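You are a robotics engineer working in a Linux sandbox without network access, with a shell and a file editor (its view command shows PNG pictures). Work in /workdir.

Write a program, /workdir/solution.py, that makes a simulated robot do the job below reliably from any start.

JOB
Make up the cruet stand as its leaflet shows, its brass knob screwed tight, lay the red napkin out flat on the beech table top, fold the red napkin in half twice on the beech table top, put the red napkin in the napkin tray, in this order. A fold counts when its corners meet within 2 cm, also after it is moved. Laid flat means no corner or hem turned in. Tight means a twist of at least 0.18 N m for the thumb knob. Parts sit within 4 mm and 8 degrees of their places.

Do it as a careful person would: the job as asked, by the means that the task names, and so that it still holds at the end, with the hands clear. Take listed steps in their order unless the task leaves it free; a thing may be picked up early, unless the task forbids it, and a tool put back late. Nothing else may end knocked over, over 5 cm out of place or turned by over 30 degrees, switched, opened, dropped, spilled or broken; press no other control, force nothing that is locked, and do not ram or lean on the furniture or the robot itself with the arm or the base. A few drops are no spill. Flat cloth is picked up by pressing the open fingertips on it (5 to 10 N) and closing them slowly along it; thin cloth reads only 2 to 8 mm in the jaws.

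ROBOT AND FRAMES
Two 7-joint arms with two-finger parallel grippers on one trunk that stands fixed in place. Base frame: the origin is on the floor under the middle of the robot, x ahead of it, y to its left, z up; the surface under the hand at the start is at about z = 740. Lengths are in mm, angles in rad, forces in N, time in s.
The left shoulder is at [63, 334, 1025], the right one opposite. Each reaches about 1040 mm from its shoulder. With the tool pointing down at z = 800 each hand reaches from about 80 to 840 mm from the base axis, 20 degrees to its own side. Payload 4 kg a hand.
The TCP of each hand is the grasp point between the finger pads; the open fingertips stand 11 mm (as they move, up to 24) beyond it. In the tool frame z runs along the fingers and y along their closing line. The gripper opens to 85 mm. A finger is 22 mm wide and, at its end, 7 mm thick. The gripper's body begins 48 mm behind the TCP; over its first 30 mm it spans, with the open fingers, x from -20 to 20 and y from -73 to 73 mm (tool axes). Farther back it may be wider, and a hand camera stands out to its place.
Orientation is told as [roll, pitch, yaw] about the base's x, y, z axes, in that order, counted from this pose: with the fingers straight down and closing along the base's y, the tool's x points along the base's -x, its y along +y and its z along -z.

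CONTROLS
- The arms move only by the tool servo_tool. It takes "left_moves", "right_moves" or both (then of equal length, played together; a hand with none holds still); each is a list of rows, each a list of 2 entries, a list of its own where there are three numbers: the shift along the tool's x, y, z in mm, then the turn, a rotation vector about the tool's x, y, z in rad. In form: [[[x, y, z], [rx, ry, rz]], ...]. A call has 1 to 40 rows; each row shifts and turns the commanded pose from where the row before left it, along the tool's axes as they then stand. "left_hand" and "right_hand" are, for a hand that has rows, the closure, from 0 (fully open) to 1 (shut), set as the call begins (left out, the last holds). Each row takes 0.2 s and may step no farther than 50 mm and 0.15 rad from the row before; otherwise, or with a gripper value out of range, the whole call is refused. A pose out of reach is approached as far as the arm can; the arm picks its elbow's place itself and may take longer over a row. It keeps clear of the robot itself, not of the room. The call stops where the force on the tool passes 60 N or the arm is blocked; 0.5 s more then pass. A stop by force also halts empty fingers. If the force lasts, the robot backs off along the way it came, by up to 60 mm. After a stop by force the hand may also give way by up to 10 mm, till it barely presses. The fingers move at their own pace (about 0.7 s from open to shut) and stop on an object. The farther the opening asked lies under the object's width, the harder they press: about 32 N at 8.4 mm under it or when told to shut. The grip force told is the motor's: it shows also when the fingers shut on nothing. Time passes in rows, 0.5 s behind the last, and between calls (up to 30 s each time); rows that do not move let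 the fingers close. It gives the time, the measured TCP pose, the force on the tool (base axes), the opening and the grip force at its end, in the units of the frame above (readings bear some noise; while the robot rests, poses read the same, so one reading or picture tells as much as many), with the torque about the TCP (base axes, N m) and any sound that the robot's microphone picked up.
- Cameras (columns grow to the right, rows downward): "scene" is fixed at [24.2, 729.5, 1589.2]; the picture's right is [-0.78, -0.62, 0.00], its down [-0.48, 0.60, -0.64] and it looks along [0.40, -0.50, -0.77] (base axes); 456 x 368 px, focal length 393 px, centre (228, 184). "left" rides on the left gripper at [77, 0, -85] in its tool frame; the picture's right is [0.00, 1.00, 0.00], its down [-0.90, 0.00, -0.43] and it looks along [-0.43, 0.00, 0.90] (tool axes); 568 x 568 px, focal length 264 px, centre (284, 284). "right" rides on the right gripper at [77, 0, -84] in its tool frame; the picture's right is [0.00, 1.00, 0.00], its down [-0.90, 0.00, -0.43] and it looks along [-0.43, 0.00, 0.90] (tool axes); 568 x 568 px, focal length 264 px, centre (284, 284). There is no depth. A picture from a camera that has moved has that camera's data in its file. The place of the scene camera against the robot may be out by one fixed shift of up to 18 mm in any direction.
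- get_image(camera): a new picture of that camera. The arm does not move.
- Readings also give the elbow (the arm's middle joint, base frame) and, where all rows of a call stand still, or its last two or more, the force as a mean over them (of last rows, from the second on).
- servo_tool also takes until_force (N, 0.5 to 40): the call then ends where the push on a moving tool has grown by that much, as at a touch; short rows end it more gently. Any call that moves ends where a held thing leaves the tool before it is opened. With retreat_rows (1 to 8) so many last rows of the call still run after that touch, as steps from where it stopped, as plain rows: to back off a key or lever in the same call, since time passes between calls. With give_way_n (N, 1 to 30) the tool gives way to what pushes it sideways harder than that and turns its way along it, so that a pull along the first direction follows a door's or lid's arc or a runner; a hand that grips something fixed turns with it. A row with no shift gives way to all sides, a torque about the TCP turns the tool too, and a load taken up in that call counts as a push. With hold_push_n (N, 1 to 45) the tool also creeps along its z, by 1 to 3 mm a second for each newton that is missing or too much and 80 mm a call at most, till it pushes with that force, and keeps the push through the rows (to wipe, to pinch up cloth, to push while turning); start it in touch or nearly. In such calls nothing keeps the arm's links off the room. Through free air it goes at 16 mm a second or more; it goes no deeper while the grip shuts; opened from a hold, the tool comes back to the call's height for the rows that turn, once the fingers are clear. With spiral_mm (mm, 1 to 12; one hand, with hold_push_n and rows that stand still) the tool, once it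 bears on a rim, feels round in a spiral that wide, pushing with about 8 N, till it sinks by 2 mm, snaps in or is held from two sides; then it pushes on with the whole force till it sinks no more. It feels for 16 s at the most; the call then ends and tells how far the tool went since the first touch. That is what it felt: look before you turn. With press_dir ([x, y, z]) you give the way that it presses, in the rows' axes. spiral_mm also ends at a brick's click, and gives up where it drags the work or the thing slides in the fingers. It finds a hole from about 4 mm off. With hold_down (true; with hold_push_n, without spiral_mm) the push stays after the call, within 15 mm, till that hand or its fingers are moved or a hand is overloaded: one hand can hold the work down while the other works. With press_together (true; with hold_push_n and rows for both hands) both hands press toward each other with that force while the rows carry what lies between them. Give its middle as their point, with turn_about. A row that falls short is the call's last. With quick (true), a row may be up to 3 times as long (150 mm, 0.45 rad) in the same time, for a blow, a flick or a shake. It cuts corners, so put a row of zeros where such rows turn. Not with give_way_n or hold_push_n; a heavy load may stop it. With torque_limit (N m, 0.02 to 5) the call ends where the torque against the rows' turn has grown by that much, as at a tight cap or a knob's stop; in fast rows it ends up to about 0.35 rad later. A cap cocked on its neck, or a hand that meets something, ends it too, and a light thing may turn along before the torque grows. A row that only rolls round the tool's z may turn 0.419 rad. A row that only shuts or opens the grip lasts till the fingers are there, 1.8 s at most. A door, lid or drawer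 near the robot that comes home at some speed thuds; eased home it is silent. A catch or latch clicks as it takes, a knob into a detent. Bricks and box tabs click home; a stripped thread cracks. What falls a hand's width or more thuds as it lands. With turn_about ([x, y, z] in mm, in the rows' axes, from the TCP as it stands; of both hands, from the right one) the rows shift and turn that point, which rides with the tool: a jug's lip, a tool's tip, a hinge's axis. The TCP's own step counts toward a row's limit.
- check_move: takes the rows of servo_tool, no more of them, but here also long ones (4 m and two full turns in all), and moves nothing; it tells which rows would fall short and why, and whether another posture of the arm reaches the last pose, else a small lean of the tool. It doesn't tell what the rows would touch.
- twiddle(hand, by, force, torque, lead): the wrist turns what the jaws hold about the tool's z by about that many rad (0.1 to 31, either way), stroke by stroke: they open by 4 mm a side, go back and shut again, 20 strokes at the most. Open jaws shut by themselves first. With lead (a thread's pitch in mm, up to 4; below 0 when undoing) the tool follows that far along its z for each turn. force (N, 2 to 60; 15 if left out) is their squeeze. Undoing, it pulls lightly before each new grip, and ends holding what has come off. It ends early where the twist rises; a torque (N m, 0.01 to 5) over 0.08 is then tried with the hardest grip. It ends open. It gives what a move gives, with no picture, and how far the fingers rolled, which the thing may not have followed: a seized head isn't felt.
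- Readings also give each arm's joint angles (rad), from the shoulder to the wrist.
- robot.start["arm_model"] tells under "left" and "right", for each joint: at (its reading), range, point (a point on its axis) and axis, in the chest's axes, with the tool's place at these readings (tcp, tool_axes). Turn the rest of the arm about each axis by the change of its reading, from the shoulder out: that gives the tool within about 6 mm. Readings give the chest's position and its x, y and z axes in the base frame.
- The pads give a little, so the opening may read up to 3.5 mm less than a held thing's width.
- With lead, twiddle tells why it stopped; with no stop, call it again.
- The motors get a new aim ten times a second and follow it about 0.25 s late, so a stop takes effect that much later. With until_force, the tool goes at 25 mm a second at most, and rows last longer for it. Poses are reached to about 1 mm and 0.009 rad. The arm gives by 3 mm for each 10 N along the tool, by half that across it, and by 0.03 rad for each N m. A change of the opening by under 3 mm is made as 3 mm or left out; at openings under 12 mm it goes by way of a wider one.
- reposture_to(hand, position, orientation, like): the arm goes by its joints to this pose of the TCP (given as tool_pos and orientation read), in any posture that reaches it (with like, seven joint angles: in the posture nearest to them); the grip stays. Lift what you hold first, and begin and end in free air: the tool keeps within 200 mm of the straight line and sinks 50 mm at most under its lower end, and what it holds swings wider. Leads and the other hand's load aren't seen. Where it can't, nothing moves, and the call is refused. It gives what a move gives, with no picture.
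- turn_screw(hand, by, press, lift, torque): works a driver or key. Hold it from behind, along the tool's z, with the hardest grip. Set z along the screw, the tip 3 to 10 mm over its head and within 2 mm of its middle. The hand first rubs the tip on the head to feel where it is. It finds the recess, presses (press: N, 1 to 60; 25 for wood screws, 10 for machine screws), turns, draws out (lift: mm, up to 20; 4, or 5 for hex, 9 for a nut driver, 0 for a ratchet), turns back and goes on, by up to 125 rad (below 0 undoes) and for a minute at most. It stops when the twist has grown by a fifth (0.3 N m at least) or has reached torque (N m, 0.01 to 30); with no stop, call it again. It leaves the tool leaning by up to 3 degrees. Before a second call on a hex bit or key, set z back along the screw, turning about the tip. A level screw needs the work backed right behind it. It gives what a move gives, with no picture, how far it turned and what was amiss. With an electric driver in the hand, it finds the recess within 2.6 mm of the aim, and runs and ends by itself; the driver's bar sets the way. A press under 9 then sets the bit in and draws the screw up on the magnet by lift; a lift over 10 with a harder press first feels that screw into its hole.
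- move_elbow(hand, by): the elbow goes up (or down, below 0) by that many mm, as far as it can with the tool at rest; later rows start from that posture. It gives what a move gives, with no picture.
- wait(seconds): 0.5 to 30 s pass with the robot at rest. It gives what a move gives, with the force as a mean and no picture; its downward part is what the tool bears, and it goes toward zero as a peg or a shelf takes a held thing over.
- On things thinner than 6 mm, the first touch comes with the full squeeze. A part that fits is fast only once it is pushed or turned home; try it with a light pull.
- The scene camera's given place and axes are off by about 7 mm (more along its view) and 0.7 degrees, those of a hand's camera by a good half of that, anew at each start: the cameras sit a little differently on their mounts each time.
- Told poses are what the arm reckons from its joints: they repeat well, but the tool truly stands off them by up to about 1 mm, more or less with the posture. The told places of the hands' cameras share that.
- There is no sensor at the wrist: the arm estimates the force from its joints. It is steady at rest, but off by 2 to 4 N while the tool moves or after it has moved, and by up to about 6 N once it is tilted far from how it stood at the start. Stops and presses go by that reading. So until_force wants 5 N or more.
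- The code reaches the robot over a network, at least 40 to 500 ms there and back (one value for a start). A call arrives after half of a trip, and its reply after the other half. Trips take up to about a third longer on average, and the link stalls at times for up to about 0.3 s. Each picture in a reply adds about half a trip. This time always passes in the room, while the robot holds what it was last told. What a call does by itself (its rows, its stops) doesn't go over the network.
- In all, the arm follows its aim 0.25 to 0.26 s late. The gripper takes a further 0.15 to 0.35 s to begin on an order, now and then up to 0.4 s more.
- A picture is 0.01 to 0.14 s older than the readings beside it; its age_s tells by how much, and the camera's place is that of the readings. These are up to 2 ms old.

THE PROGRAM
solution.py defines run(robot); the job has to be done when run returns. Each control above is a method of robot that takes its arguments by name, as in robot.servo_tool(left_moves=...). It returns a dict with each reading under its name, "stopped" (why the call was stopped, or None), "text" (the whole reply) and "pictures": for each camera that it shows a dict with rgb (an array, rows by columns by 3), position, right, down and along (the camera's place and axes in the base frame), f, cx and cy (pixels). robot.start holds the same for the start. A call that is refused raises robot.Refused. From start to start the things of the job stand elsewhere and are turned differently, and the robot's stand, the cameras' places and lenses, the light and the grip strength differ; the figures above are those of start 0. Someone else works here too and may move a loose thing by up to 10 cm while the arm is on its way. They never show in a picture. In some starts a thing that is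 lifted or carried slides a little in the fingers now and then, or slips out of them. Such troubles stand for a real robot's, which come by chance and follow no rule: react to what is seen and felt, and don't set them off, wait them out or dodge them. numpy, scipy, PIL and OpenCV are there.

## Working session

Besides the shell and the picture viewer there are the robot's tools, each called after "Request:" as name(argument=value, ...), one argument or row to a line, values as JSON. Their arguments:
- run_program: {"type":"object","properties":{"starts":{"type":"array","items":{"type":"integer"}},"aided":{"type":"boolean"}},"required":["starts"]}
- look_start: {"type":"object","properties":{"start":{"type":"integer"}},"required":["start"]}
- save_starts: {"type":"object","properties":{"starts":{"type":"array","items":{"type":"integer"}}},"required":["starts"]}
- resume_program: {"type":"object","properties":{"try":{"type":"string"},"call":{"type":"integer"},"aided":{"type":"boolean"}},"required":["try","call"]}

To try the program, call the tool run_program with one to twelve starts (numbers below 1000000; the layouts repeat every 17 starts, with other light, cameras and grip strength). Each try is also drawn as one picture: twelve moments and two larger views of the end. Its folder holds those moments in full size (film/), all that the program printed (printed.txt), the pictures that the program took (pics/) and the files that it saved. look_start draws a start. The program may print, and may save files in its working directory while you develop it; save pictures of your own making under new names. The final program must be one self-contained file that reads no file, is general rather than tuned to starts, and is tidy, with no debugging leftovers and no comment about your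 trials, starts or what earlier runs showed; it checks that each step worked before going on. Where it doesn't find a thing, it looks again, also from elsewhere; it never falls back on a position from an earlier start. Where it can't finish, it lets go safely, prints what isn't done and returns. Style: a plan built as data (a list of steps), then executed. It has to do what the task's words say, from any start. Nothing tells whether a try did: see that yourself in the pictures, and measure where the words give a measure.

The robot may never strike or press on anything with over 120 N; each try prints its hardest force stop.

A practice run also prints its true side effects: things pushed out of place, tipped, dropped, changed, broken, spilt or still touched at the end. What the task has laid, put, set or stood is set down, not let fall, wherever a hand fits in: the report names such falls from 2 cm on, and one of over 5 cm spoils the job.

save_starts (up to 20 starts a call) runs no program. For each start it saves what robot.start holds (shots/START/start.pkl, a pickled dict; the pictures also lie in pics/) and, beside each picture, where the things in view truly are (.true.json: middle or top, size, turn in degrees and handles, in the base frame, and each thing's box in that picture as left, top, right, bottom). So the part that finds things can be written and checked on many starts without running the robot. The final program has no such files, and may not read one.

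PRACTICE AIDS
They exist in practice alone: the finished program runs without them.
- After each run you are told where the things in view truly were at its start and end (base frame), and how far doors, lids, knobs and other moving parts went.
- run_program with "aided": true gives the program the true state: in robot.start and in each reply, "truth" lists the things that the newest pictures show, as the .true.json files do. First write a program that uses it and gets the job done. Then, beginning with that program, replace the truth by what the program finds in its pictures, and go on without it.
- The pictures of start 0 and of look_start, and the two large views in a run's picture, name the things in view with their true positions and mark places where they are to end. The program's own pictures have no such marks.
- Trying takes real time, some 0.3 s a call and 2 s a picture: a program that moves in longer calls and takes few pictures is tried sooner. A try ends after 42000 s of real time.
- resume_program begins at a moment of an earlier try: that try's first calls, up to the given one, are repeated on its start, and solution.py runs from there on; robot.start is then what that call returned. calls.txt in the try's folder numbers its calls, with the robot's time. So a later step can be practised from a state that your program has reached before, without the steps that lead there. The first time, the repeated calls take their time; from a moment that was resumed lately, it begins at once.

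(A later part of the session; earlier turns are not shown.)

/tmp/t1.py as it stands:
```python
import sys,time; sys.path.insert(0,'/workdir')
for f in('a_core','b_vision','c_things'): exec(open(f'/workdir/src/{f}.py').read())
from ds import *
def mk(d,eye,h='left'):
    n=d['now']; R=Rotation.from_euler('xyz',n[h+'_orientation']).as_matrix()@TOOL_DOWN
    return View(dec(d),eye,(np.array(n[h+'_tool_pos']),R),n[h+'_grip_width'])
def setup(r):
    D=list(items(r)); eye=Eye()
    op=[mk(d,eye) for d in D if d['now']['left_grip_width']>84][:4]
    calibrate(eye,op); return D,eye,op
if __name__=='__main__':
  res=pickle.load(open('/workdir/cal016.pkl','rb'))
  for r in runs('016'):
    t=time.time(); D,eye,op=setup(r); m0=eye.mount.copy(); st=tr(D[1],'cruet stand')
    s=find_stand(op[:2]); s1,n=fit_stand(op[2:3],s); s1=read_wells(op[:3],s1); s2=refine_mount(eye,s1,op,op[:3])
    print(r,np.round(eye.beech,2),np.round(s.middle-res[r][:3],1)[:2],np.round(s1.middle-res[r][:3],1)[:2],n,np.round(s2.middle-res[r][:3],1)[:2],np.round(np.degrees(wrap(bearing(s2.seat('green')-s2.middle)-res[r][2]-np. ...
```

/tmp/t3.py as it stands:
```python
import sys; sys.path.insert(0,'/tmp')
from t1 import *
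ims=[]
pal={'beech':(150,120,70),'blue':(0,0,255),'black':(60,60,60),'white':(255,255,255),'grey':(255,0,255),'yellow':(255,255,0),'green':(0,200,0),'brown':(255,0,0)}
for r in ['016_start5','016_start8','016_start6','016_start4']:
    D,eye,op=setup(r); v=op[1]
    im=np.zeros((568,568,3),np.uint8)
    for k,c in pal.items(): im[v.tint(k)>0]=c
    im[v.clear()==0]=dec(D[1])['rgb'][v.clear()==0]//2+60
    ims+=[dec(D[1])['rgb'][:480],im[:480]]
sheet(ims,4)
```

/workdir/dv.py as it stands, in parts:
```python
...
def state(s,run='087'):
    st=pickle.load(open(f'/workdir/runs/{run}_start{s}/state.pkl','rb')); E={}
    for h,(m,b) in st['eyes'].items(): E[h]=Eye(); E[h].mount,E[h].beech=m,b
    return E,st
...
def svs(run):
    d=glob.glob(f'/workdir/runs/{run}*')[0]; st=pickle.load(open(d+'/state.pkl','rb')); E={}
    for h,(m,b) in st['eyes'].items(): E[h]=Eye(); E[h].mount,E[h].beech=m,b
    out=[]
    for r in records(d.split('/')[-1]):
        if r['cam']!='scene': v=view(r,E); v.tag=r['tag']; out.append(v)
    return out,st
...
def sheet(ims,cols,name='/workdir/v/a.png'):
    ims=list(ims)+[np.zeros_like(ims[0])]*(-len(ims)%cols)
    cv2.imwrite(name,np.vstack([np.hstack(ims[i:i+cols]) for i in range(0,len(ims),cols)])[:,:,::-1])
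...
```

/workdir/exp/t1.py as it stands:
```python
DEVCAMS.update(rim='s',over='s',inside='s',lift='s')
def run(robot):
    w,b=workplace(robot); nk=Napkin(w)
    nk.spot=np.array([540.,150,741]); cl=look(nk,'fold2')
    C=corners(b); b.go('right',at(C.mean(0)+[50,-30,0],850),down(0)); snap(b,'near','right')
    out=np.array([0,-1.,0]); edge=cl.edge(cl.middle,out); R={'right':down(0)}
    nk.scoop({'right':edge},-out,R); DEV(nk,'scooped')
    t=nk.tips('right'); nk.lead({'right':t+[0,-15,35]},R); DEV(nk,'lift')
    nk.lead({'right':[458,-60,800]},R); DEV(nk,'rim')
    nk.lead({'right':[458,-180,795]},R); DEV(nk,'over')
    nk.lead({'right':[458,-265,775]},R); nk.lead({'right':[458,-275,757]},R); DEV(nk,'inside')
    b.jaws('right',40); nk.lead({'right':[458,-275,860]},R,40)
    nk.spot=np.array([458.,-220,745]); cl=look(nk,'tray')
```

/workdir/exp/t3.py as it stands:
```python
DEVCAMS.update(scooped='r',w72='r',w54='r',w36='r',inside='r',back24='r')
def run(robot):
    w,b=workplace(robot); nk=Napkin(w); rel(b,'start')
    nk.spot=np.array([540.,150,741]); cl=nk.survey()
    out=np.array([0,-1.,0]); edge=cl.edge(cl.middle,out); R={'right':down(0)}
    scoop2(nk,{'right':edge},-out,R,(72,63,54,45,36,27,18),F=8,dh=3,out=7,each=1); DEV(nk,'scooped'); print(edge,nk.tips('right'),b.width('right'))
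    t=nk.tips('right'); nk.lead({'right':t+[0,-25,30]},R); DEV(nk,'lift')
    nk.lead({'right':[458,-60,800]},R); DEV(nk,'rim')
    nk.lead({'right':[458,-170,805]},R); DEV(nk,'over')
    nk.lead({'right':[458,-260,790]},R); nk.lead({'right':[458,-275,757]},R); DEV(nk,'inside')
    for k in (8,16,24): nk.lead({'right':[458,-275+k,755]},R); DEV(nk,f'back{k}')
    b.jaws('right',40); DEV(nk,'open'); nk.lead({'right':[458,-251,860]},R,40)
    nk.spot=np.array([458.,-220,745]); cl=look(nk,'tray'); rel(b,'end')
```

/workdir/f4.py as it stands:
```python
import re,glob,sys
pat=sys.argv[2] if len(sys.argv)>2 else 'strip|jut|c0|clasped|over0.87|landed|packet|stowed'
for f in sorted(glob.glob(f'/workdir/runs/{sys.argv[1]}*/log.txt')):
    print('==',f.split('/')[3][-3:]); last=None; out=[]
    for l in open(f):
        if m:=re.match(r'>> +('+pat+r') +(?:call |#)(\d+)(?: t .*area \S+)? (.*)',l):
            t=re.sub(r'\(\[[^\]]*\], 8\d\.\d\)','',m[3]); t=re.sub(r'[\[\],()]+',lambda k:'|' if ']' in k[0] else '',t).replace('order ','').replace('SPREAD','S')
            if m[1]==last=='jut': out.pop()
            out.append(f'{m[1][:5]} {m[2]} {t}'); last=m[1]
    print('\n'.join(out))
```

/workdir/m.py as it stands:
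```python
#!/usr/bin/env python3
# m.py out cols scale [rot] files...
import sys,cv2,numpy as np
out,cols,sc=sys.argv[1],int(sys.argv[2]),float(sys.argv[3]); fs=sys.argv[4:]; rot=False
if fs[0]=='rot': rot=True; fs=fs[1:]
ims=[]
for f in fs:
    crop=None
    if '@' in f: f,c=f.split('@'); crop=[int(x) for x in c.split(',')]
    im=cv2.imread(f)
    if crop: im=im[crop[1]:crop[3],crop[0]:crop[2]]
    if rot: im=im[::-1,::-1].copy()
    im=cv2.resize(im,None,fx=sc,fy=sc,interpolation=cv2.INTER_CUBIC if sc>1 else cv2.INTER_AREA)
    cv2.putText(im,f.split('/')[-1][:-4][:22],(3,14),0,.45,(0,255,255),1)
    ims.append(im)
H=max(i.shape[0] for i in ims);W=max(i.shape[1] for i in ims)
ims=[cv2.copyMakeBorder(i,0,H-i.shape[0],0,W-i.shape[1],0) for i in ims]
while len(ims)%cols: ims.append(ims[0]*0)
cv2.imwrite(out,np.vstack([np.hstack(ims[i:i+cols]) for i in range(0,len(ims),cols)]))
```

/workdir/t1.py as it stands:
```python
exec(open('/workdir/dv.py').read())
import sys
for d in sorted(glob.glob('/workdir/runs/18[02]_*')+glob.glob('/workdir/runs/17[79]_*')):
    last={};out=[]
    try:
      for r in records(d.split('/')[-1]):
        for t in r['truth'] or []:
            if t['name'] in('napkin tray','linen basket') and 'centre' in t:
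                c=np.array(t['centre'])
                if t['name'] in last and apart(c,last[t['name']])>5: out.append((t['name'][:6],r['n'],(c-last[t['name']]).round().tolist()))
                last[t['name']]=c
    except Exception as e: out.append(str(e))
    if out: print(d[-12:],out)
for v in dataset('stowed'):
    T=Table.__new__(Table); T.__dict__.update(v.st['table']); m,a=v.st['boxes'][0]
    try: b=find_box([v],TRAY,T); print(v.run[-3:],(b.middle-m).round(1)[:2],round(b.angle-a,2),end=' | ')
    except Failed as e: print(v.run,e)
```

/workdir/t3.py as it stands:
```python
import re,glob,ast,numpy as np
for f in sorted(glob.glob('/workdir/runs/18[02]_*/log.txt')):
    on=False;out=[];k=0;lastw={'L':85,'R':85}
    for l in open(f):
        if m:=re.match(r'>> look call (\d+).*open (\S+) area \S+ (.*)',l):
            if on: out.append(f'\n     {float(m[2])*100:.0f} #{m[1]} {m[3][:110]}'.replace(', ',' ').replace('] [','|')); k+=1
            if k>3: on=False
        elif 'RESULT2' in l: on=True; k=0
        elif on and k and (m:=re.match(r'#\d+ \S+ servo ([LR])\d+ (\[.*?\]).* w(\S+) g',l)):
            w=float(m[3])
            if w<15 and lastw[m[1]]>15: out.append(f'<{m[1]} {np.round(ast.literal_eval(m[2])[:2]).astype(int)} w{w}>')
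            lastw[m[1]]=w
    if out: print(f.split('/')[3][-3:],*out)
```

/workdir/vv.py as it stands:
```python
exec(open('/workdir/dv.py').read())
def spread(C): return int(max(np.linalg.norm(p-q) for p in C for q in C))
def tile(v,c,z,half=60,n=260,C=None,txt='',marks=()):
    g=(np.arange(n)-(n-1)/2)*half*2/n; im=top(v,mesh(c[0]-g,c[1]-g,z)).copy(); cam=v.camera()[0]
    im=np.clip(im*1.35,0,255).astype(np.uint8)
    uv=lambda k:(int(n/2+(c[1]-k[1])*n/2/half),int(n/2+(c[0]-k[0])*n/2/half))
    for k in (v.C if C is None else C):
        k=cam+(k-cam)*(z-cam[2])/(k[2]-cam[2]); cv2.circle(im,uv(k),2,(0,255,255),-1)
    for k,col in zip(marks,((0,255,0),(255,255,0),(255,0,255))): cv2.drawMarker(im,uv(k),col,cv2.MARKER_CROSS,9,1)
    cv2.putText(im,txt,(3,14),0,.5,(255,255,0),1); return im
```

```bash
cd /workdir && python3 f4.py 183 'packet|lifted|stowed' | cut -c1-120 | grep -v '^$'; cat > t4.py <<'E'
exec(open('/workdir/vv.py').read())
import sys
ims=[]
for d in sorted(glob.glob(f'/workdir/runs/{sys.argv[1]}_*/state.pkl')):
    V,st=svs(d.split('/')[3])
    for v in V:
        if v.tag==sys.argv[2]: ims.append(tile(v,v.C.mean(0)+[45,45,0],750,half=90,n=330,txt=f"{d.split('/')[3][-3:]} {spread(v.C)} z{np.sort(v.C[:,2]-745).astype(int)}"))
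sheet(ims,5)
E
timeout 400 python3 t4.py 183 'corner-1 750.0'
```

```text
== 164
packe 832 3012 278 -4 741| -5 4 1| -3 2 1| -2 -2 1| S 6 6
lifte 863 3012 226 175 793| -8 2 1| -7 1 1| -2 -1 2| S 8 8 tips  230 189 781| 2.8|
stowe 874 3210 339 -405 746| -2 0 0| -9 9 2| -13 13 5| S 19 18
== 171
packe 496 3210 398 -95 742| -9 3 0| 11 -4 1| 1 -1 5| S 21 21
== 173
packe 895 2031 286 -29 741| 1 -5 4| -1 -2 4| 5 -1 5| S 7 6
lifte 924 2310 221 173 792| -4 -2 3| 2 -4 5| -2 -4 5| S 6 6 tips  232 187 781| 2.9|
stowe 935 2031 324 -291 746| -2 -4 4| -3 -2 4| 4 0 5| S 7 7
== 174
packe 660 3210 288 -20 741| -6 1 0| 2 -4 1| -9 -3 3| S 11 11
lifte 690 3210 228 170 791| -6 1 0| 1 -5 6| -9 -5 7| S 12 10 tips  231 183 781| 2.9|
stowe 701 3210 334 -339 746| -4 1 0| 2 -3 1| -9 4 1| S 13 13
== 175
packe 898 2130 340 -59 746| 7 -1 2| 6 -1 6| 0 -2 8| S 9 7
lifte 930 2103 267 133 795| 10 -5 3| -11 -2 5| 4 -6 6| S 21 21 tips  283 150 781| 2.8|
stowe 941 2103 377 -394 749| 6 -4 1| -14 8 4| 1 -3 4| S 23 23
== 176
packe 592 3210 338 -64 741| -7 2 1| -10 -2 3| -20 3 4| S 20 20
lifte 623 0231 269 135 795| 15 -5 0| 23 -6 0| 10 -7 4| S 23 23 tips  280 149 781| 2.8|
stowe 634 3201 399 -449 746| -9 1 0| -22 9 1| -13 1 2| S 23 23
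packe 927 3012 340 -65 741| 4 2 1| 7 2 2| 1 1 10| S 10 7
lifte 959 3012 286 141 787| -10 -12 12| -6 -14 14| -13 -14 15| S 24 19 tips  280 151 781| 2.8|
stowe 970 3012 376 -437 745| -4 -2 16| -2 -2 17| -7 2 23| S 24 7
== 180
== 182
packe 872 2013 265 -12 741| 4 -1 1| 6 -1 1| 7 2 4| S 8 7
lifte 902 2130 224 176 797| 4 -3 2| -3 1 2| -2 -12 11| S 16 13 tips  231 194 782| 3.3|
stowe 913 0123 329 -414 746| 10 6 0| 2 10 0| 2 20 5| S 20 20
== 183
== 184
packe 529 2013 388 -106 741| 10 -7 1| -7 6 2| 10 2 6| S 21 21
== 185
packe 501 2013 328 -66 741| 0 2 1| -2 6 1| 7 7 4| S 10 9
lifte 530 1230 269 140 793| 4 -3 1| 8 -2 2| 1 -5 4| S 8 8 tips  282 153 782| 3.2|
stowe 541 2103 381 -350 746| -3 5 1| -2 0 2| 5 12 6| S 14 13
== 186
packe 736 3012 455 -141 741| -10 1 5| -11 5 5| -7 3 7| S 13 12
lifte 766 1302 372 -123 797| 10 -5 1| 1 -3 2| 2 -3 3| S 11 11 tips  382 -106 782| 2.9|
stowe 777 3120 476 -511 746| -9 16 2| -6 13 8| -8 4 10| S 18 18
```

View /workdir/v/a.png

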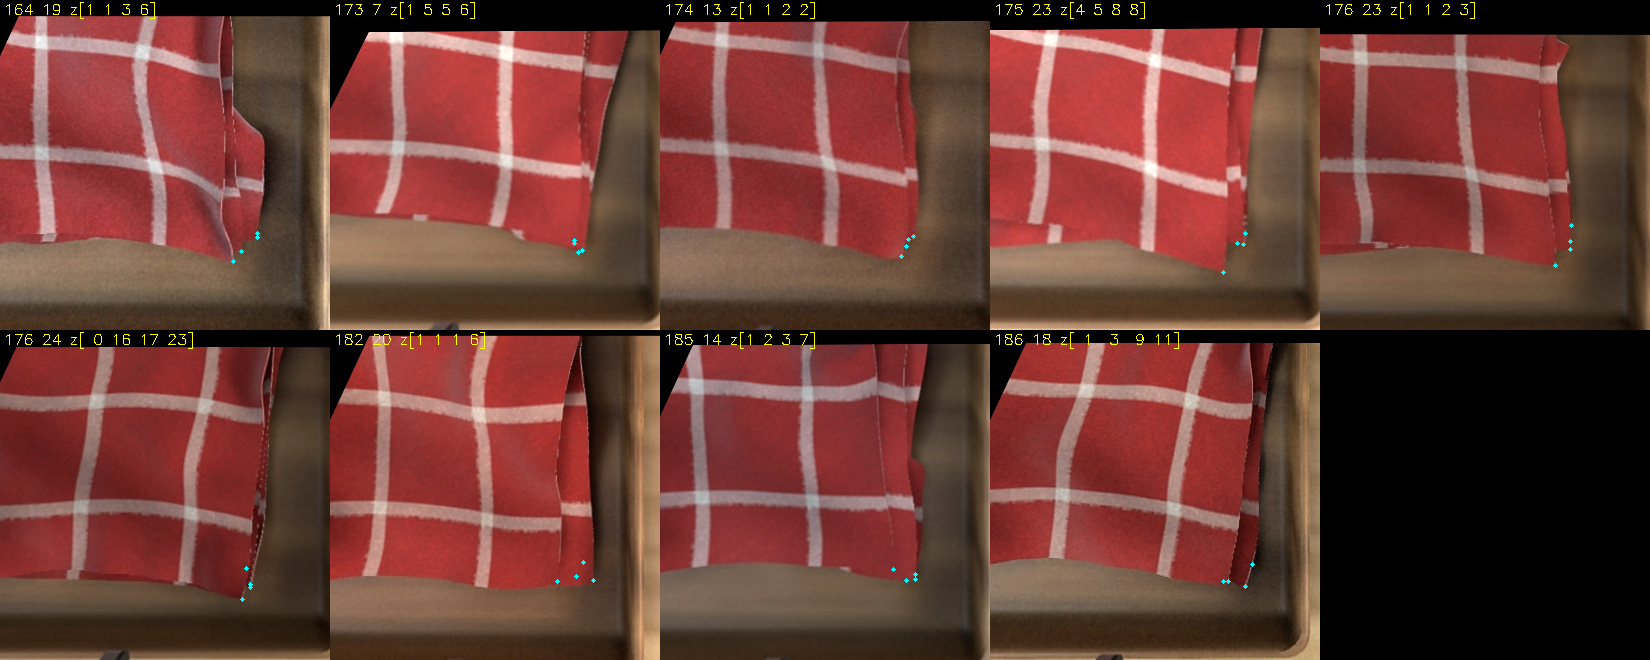

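```bash
cd /workdir && sed -i 's/18\[02\]_/183_/' t3.py && sed -i 's/if k>3: on=False/if k>5: on=False/' t3.py && python3 t3.py | cut -c1-190; for s in 176 185; do grep -B7 'FAILED lay the napkin.*reach' runs/183_start$s/log.txt | cut -c1-330; done
```

```text
164 
     25 #893 order 3210 [339 -405 746|[-2 0 0|-9 9 2|-13 13 5]] SPREAD 19 18 <R [ 349 -271] w2.5> 
     30 #914 order 0321 [273 202 741|[12 -66 0|10 -69 1|8 -59 6]] SPREAD 69 69 <L [377 293] w0.0> <L [378 284] w4.5> <L [377 293] w1.5> 
     32 #944 [[357 264 741|462 32 741|511 77 741|418 193 741]] <L [320 241] w3.2> <R [454  61] w5.2> 
     81 #981 [[362 214 742|301 -58 741|573 -37 741|534 265 741]] <L [526 228] w2.0> 
     99 #1018 [[328 262 744|332 -49 741|641 -54 741|639 262 741]] <L [341 221] w4.0> <L [230 312] w2.0> <R [351 317] w14.0>
171 
     25 #510 order 3210 [398 -95 742|[-9 3 0|11 -4 1|1 -1 5]] SPREAD 21 21 <R [386  65] w6.8> <R [382  71] w3.6> <R [377  76] w7.6> 
     27 #542 [[382 223 741|609 100 741|595 120 741|434 153 741]] <L [410 278] w2.4> 
     32 #564 30 [400 205 741|-19 14 1] 21 [572 109 741|-12 -14 2] <L [381 190] w3.2> <R [532 140] w6.0> 
     70 #599 [[404 186 741|363 -21 742|515 -78 744|577 181 742]] <L [381 193] w2.0> 
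     47 #636 [[428 285 741|524 166 741|362 -51 741|520 142 742]] <L [424 293] w3.6> <R [378 -13] w6.8> 
     48 #673 [[375 274 746|526 123 743|369 -76 741|502 149 741]]
174 
     25 #713 order 3210 [334 -339 746|[-4 1 0|2 -3 1|-9 4 1]] SPREAD 13 13 <R [ 355 -204] w0.9> <R [ 360 -208] w2.0> 
     31 #741 [[264 183 741|287 100 743|282 105 741|285 107 741]] <L [371 264] w8.4> <L [370 270] w3.2> <L [370 277] w7.5> 
     22 #770 01 [315 213 741|13 -65 0] 32 [397 152 741|-57 13 0] <R [401  96] w3.2> 
     16 #791 [[287 189 741|336 184 776|342 153 759|412 175 741]] <L [334 246] w6.1> 
     17 #812 [[460 16 773|528 8 741|552 29 742|613 56 741]] <R [490  12] w3.5> 
     26 #833 [[299 225 748|414 127 741|424 155 742|480 193 740]]
175 
     28 #959 order 2103 [377 -394 749|[6 -4 1|-14 8 4|1 -3 4]] SPREAD 23 23 <R [ 381 -263] w1.2> <R [ 386 -266] w2.0> <L [481 421] w2.0> 
     27 #992 order 0321 [303 -105 741|[15 -16 0|26 -37 3|32 -43 9]] SPREAD 54 53 <R [394  10] w7.2> <R [390  17] w3.2> <R [388  24] w3.2> 
     26 #1022 21 [384 128 741|-14 22 5] 03 [278 142 726|55 -40 16] <L [319 235] w3.5> 
     29 #1045 [[487 -69 741|502 78 783|441 43 752|455 -7 741]] <R [477  48] w2.0> 
     33 #1066 [[421 18 743|372 269 775|314 279 741|378 93 741]] <L [382 266] w2.8>
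176 
     25 #646 order 3201 [399 -449 746|[-9 1 0|-22 9 1|-13 1 2]] SPREAD 23 23 <R [ 386 -315] w2.1> <L [480 420] w2.1> 
     29 #672 order 1320 [318 -134 741|[10 -35 0|4 -35 1|-7 24 2]] SPREAD 61 61 <R [ 355 -178] w2.1> 
     32 #692 [[603 -75 745|521 -9 748|338 201 742|477 -22 757]] <L [377 200] w2.3> <R [547  52] w4.8> 
     38 #731 [[500 -195 741|555 -81 745|585 152 762|532 -70 746]] <L [610 127] w3.7> <R [ 604 -107] w0.0> <R [ 604 -100] w3.2> 
     55 #776 [[580 -146 741|416 124 746|580 229 750|535 52 743]] <L [446  95] w2.1> 
     95 #813 [[322 -128 741|322 189 742|630 194 749|626 -114 741]]
182 
     26 #931 order 0123 [329 -414 746|[10 6 0|2 10 0|2 20 5]] SPREAD 20 20 <R [ 338 -276] w2.2>
184 
     27 #543 order 2013 [388 -106 741|[10 -7 1|-7 6 2|10 2 6]] SPREAD 21 21 <R [374  58] w7.6> <R [369  62] w0.0> <R [375  57] w0.8> <L [480 420] w0.0> 
     26 #573 order 0213 [395 -115 741|[-12 10 0|-15 7 2|-15 22 4]] SPREAD 26 26 <R [457  74] w2.4> 
     23 #593 [[436 86 744|467 62 745|376 180 741|381 79 744]] <L [368 215] w2.8> 
     27 #614 03 [532 33 741|-22 -71 0] 21 [541 74 741|3 -54 4] <R [562  45] w2.0> 
     34 #636 [[471 94 742|502 79 743|383 233 741|499 7 741]] <L [406 196] w6.4> <R [550  60] w3.2> 
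     38 #672 [[648 -18 741|532 43 745|657 166 741|572 -59 760]]
185 
     25 #554 order 2103 [381 -350 746|[-3 5 1|-2 0 2|5 12 6]] SPREAD 14 13 <R [ 396 -215] w4.8> <L [480 420] w3.5> 
     28 #584 order 2013 [348 -148 741|[-6 12 1|-2 1 2|3 24 5]] SPREAD 24 24 <R [361  15] w3.5> 
     25 #606 [[376 184 741|371 165 741|396 185 740|287 227 744]] <R [434 148] w6.4> <R [440 141] w2.9> 
     34 #633 12 [318 269 767|41 -13 4] 03 [460 142 741|56 -1 1] <L [350 338] w2.9> 
     38 #668 12 [300 225 708|-34 -10 22] 30 [324 -11 741|17 31 8] <L [353 290] w2.4> <R [426  74] w4.8> <L [354 296] w1.9> 
     45 #714 [[474 14 749|518 314 741|529 213 747|495 1 743]]
186 
     26 #790 order 3120 [476 -511 746|[-9 16 2|-6 13 8|-8 4 10]] SPREAD 18 18 <R [ 484 -376] w1.4> 
     30 #811 order 3210 [379 40 740|[-4 68 2|-5 16 9|-8 4 9]] SPREAD 68 68 <L [549  76] w4.7> 
     28 #833 order 3210 [542 -22 742|[42 47 0|9 5 8|-1 -2 10]] SPREAD 65 65 <R [612   5] w0.0> <R [614   1] w3.6> 
     36 #859 12 [388 135 737|-10 18 14] 30 [487 -9 742|-2 2 12] <L [423 171] w2.5> <R [602  47] w4.3> 
     57 #894 [[629 -208 741|515 25 745|716 169 750|619 -67 742]] <L [542  -2] w1.4> 
     98 #935 [[417 -135 753|426 172 742|739 169 752|727 -142 741]]
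#651   pic right [[377.0, -440.0, 747.0], [386.0, -448.0, 748.0], [390.0, -448.0, 746.0], [399.0, -449.0, 746.0]] 0.25
#652 1243.6 servo R2 [385.5, -314.4, 775.0] [-0.0, 0.0, 0.0] q[2.3, 1.3, 0.9, 1.9] F[-1, -1, 1] w36.3 g0.2  [1s] 
#653 1245.5 servo R7 [386.6, -314.8, 770.5] [-0.01, 0.0, 0.0] q[2.3, 1.3, 0.9, 1.9] F[-3, -2, 7] w36.8 g0.8  [8s] 
#654 1247.5 servo R7 [385.5, -315.4, 771.7] [0.0, -0.0, 0.0] q[2.3, 1.3, 0.9, 1.9] F[-2, -3, 7] w2.1 g35.7  [10s] 
#655 1248.9 servo R4 [385.3, -315.2, 837.2] [0.0, 0.0, 0.0] q[2.2, 1.0, 1.0, 2.0] F[0, -1, 0] w2.1 g36.5  [7s] 
#656 1250.9 servo R6 [376.4, -196.0, 836.2] [0.0, 0.0, 0.08] q[2.2, 1.0, 1.0, 1.8] F[0, 0, 1] w2.1 g36.0  [11s] 
#657 1253.4 servo R15 [366.9, -50.1, 818.6] [0.0, -0.0, 0.08] q[2.0, 1.3, 1.4, 1.4] F[-2, 0, 1] w2.1 g36.0  [15s] {'right hand out of reach, approached as far as the arm can': 'row 8 (row 8: joint 1 at its end (1 is at the shoulder); short by 11.0 mm and 0.0 rad)'}
!! FAILED lay the napkin out flat 657 the right hand cannot reach [353.  95. 799.] 
#563 1219.2 servo R7 [396.2, -215.1, 772.2] [-0.0, -0.0, 0.0] q[2.2, 1.0, 0.6, 1.9] F[-1, 1, 5] w4.8 g6.7  [10s] 
#564 1221.2 servo R1 [396.2, -214.7, 772.5] [-0.0, -0.0, 0.01] q[2.2, 1.0, 0.6, 1.9] F[-1, 1, 2] w7.7 g0.1  [12s] 
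#565 1222.6 servo R1 [396.2, -215.0, 772.6] [-0.0, -0.0, 0.01] q[2.2, 1.0, 0.6, 1.9] F[-1, 0, 2] w3.5 g30.7  [7s] 
#566 1223.6 servo R1 [395.7, -215.8, 785.9] [0.0, 0.0, 0.01] q[2.2, 0.9, 0.6, 2.0] F[-1, 1, 0] w3.5 g31.1  [5s] 
#567 1225.0 servo R3 [395.1, -215.4, 839.7] [0.0, 0.0, 0.01] q[2.1, 0.7, 0.8, 2.1] F[-1, 1, -2] w3.5 g31.1  [5s] 
#568 1227.1 servo R7 [383.5, -92.9, 838.0] [0.0, 0.0, 0.09] q[2.0, 0.8, 0.9, 1.9] F[0, 1, 1] w3.5 g31.0  [9s] 
#569 1228.8 servo R16 [379.5, -45.0, 832.7] [0.0, 0.0, 0.09] q[1.9, 1.2, 1.4, 1.4] F[0, 1, 0] w3.5 g30.9  [8s] {'right hand out of reach, approached as far as the arm can': 'row 3 (row 3: joint 1 at its end (1 is at the shoulder); short by 11.0 mm and 0.0 rad)'}
!! FAILED lay the napkin out flat 569 the right hand cannot reach [354. 220. 799.] 
```

```bash
cd /workdir && L(){ ls runs/183_start$1/s*_look.png | sed -n "$2p"; }; python3 m.py v/a.png 6 0.62 $(L 186 2,7) $(L 171 6,11) $(L 184 8,13) $(L 185 9,14)
```

```text
(no output)
```

View /workdir/v/a.png

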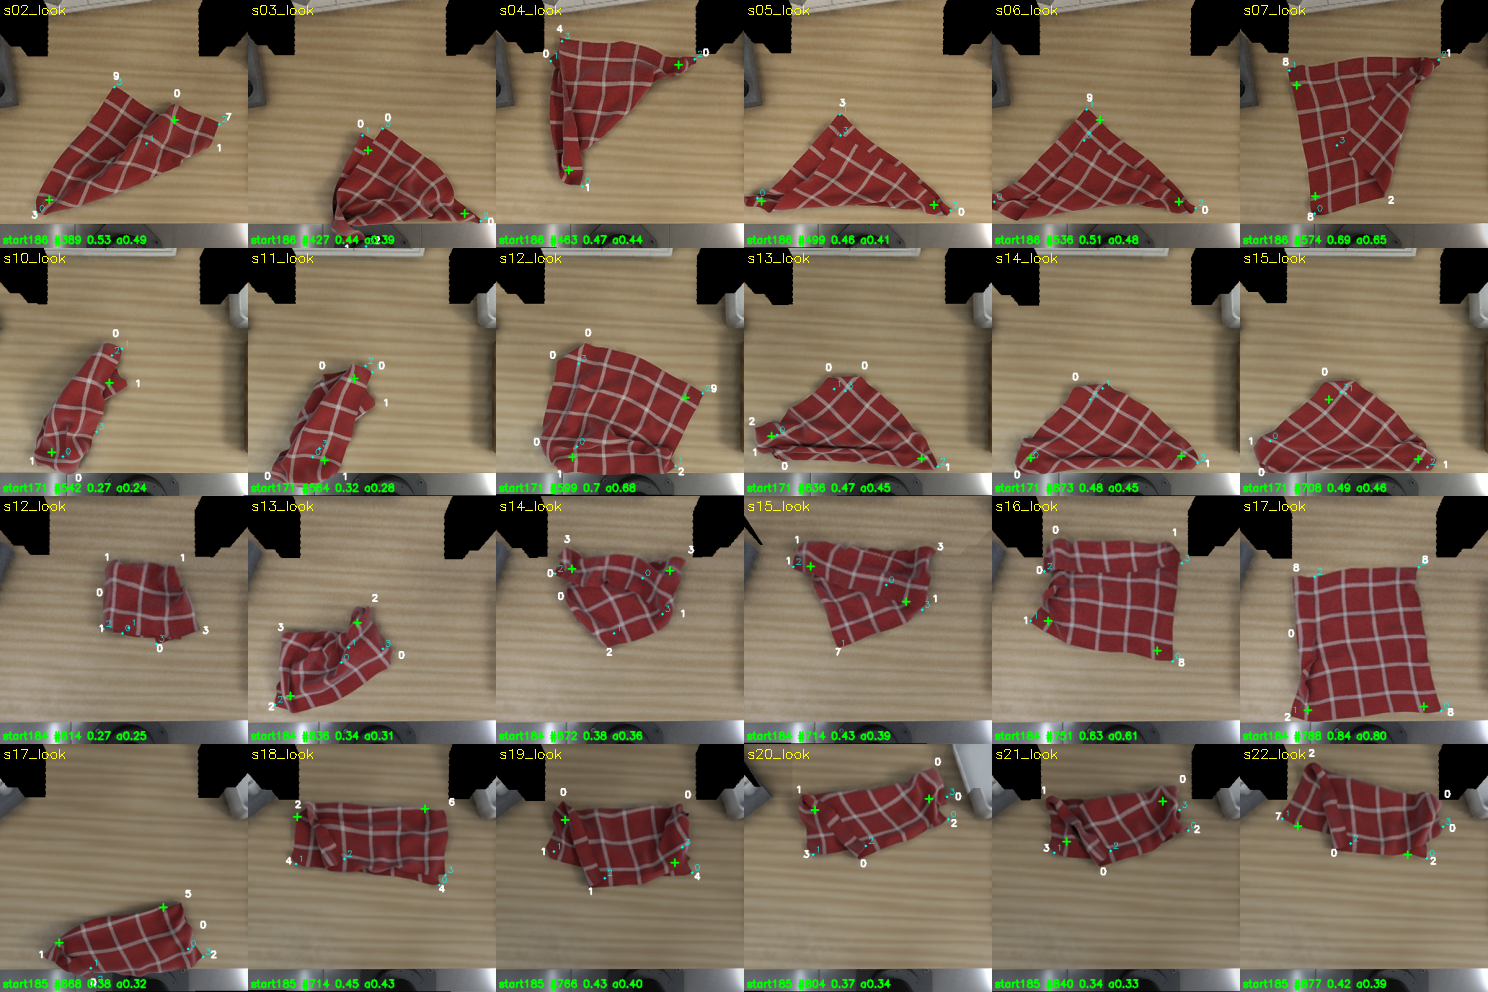

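```bash
cd /workdir; ls; wc -l src/*.py; cat src/y_plan.py; cat mk.sh; cat fin.py
```

```text
__pycache__
cal016.pkl
cm.sh
cr.sh
cz.py
ds
ds.py
ds2
ds2.py
dv.py
e1.py
e2.py
e3.py
ears.py
exp
f1.py
f2.py
f3.py
f4.py
f5.py
f6.py
fin.py
fl.py
fm.sh
fs.py
g1.py
g2.py
g3.py
g4.py
g5.py
gl.sh
ho.py
jq.py
k10.py
k78.py
k9.py
la.sh
lg.sh
lib0.py
lib1.py
lp.py
m.py
mk.sh
mm.sh
mont.py
pics
pk.py
pv.py
pw.py
rows.npy
rs.sh
runs
sh.sh
shots
solution.py
sq.py
src
src_158
src_169
src_176
src_179
src_180
src_182
src_183
start0
sub.py
t1.py
t2.py
t3.py
t4.py
tl.py
truth.py
v
v2.py
v3.py
v4.py
v5.py
var.txt
vars.txt
vv.py
w1.py
   264 src/a_core.py
   225 src/b_vision.py
   396 src/c_things.py
    74 src/d_place.py
   555 src/e_cruet.py
    70 src/f_boxes.py
   149 src/f_cloth.py
   296 src/g_hands.py
   463 src/h_napkin.py
    74 src/y_plan.py
    38 src/z_dev.py
  2604 total


# ---------------------------------------------------------------- the plan

Step = collections.namedtuple("Step", "name action let_go back", defaults=[0])
TROUBLES = (Failed, ArithmeticError, LookupError, ValueError, cv2.error)
TRIES = 6
PATIENCE = 3600  # seconds after which a failed step is not tried again


def make_plan(cruet, napkin):
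    """The steps in their order, each with its way to free the hands and how many steps to go back after a failure."""
    def fitting(shape):
        return functools.partial(cruet.fit, shape)

    def checking(length):
        return functools.partial(napkin.check_fold, length)

    return [Step("find the cruet stand and its parts", cruet.survey, cruet.let_go),
            Step("put the post over the rod", fitting(POST), cruet.let_go),
            Step("start the knob on the thread", cruet.start_knob, cruet.let_go),
            Step("screw the knob down", cruet.tighten_knob, cruet.let_go),
            Step("bring the wells within reach", cruet.bring_stand_in_reach, cruet.let_go),
            *(Step(f"put the {shape.name} in its well", fitting(shape), cruet.let_go) for shape in BOTTLES),
            Step("make room on the beech top", cruet.clear_stand_away, cruet.let_go),
            Step("make sure the knob is tight", cruet.tighten_knob, cruet.let_go),
            Step("check the cruet stand", cruet.check, cruet.let_go),
            Step("find the tray and the basket", napkin.survey, napkin.let_go),
            Step("lay the napkin out flat", napkin.lay_flat, napkin.let_go),
            Step("fold the napkin in half", napkin.fold_once, napkin.let_go, back=1),
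            Step("check the first fold", checking(SIDE), napkin.let_go, back=2),
            Step("fold the napkin in half again", napkin.fold_twice, napkin.let_go, back=1),
            Step("check the second fold", checking(HALF), napkin.let_go, back=4),
            Step("put the napkin in the tray", napkin.stow, napkin.let_go, back=1),
            Step("check the napkin in the tray", napkin.check_tray, napkin.let_go, back=6),
            Step("draw the hand clear", functools.partial(napkin.place.park, "right"), napkin.let_go)]


def carry_out(step):
    """Do a step and tell whether it worked; if it did not, the hands are freed."""
    try:
        log("== STEP", step.name, _n[0])
        step.action()
        return True
    except TROUBLES as trouble:
        print(f"Trouble with '{step.name}': {trouble}")
        log("!! FAILED", step.name, _n[0], trouble, "" if isinstance(trouble, Failed) else __import__("traceback").format_exc())
    try:
        step.let_go()
    except TROUBLES as trouble:
        print(f"Trouble while letting go: {trouble}")
        log("!! LETGO", trouble)
    return False


def execute(plan, body):
    index, failures = 0, collections.Counter()
    while index < len(plan):
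        step = plan[index]
        if carry_out(step):
            index += 1
            continue
        failures[step.name] += 1
        if failures[step.name] >= TRIES or body.now["time_s"] > PATIENCE:
            print("Not done:", "; ".join(left.name for left in plan[index:]))
            return
        index -= step.back
    print("All steps are done.")


def run(robot):
    place = Workplace(robot)
    cruet = Cruet(place)
    execute(make_plan(cruet, Napkin(place, cruet)), place.body)
#!/bin/bash
cd /workdir; (cat src/[a-y]_*.py src/z_dev.py; echo "S=${S:-0}"; cat "$@") > solution.py; python3 -m py_compile solution.py
"""final build: strip the development hooks"""
import glob,re,ast
src=''.join(open(f).read() for f in sorted(glob.glob('/workdir/src/[a-y]_*.py')))
out=[l for l in src.split('\n') if not re.match(r'\s*(DEV|log)\(',l)]
s='\n'.join(out); assert 'DEV' not in s and '_n[' not in s and not re.search(r'(?<![.\w])log\(',s)
tree=ast.parse(s); open('/workdir/solution.py','w').write(s)
names=[n.name for n in ast.walk(tree) if isinstance(n,(ast.FunctionDef,ast.ClassDef))]+[t.id for n in tree.body if isinstance(n,ast.Assign) for x in n.targets for t in ast.walk(x) if isinstance(t,ast.Name)]
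print('unused:',[n for n in names if len(re.findall(r'\b'+n+r'\b',s))<2 and n not in('run','__init__')])
for f in ast.walk(tree):
    if isinstance(f,ast.FunctionDef):
        st={n.id for n in ast.walk(f) if isinstance(n,ast.Name) and isinstance(n.ctx,ast.Store)}|{a.arg for a in f.args.args}; ld={n.id for n in ast.walk(f) if isinstance(n,ast.Name) and isinstance(n.ctx,ast.Load)}
        if st-ld-{'_','self'}: print('unused in',f.name,st-ld-{'_','self'})
import builtins
known=set(dir(builtins))|{n.id for n in ast.walk(tree) if isinstance(n,ast.Name) and isinstance(n.ctx,ast.Store)}|set(names)|{a.arg for a in ast.walk(tree) if isinstance(a,ast.arg)}|{a.asname or a.name for a in ast.walk(tree) if isinstance(a,ast.alias)}|{h.name for h in ast.walk(tree) if isinstance(h,ast.ExceptHandler)}
print('undefined:',{n.id for n in ast.walk(tree) if isinstance(n,ast.Name)}-known,'lines',len(out),'widest',max(map(len,out)))
```

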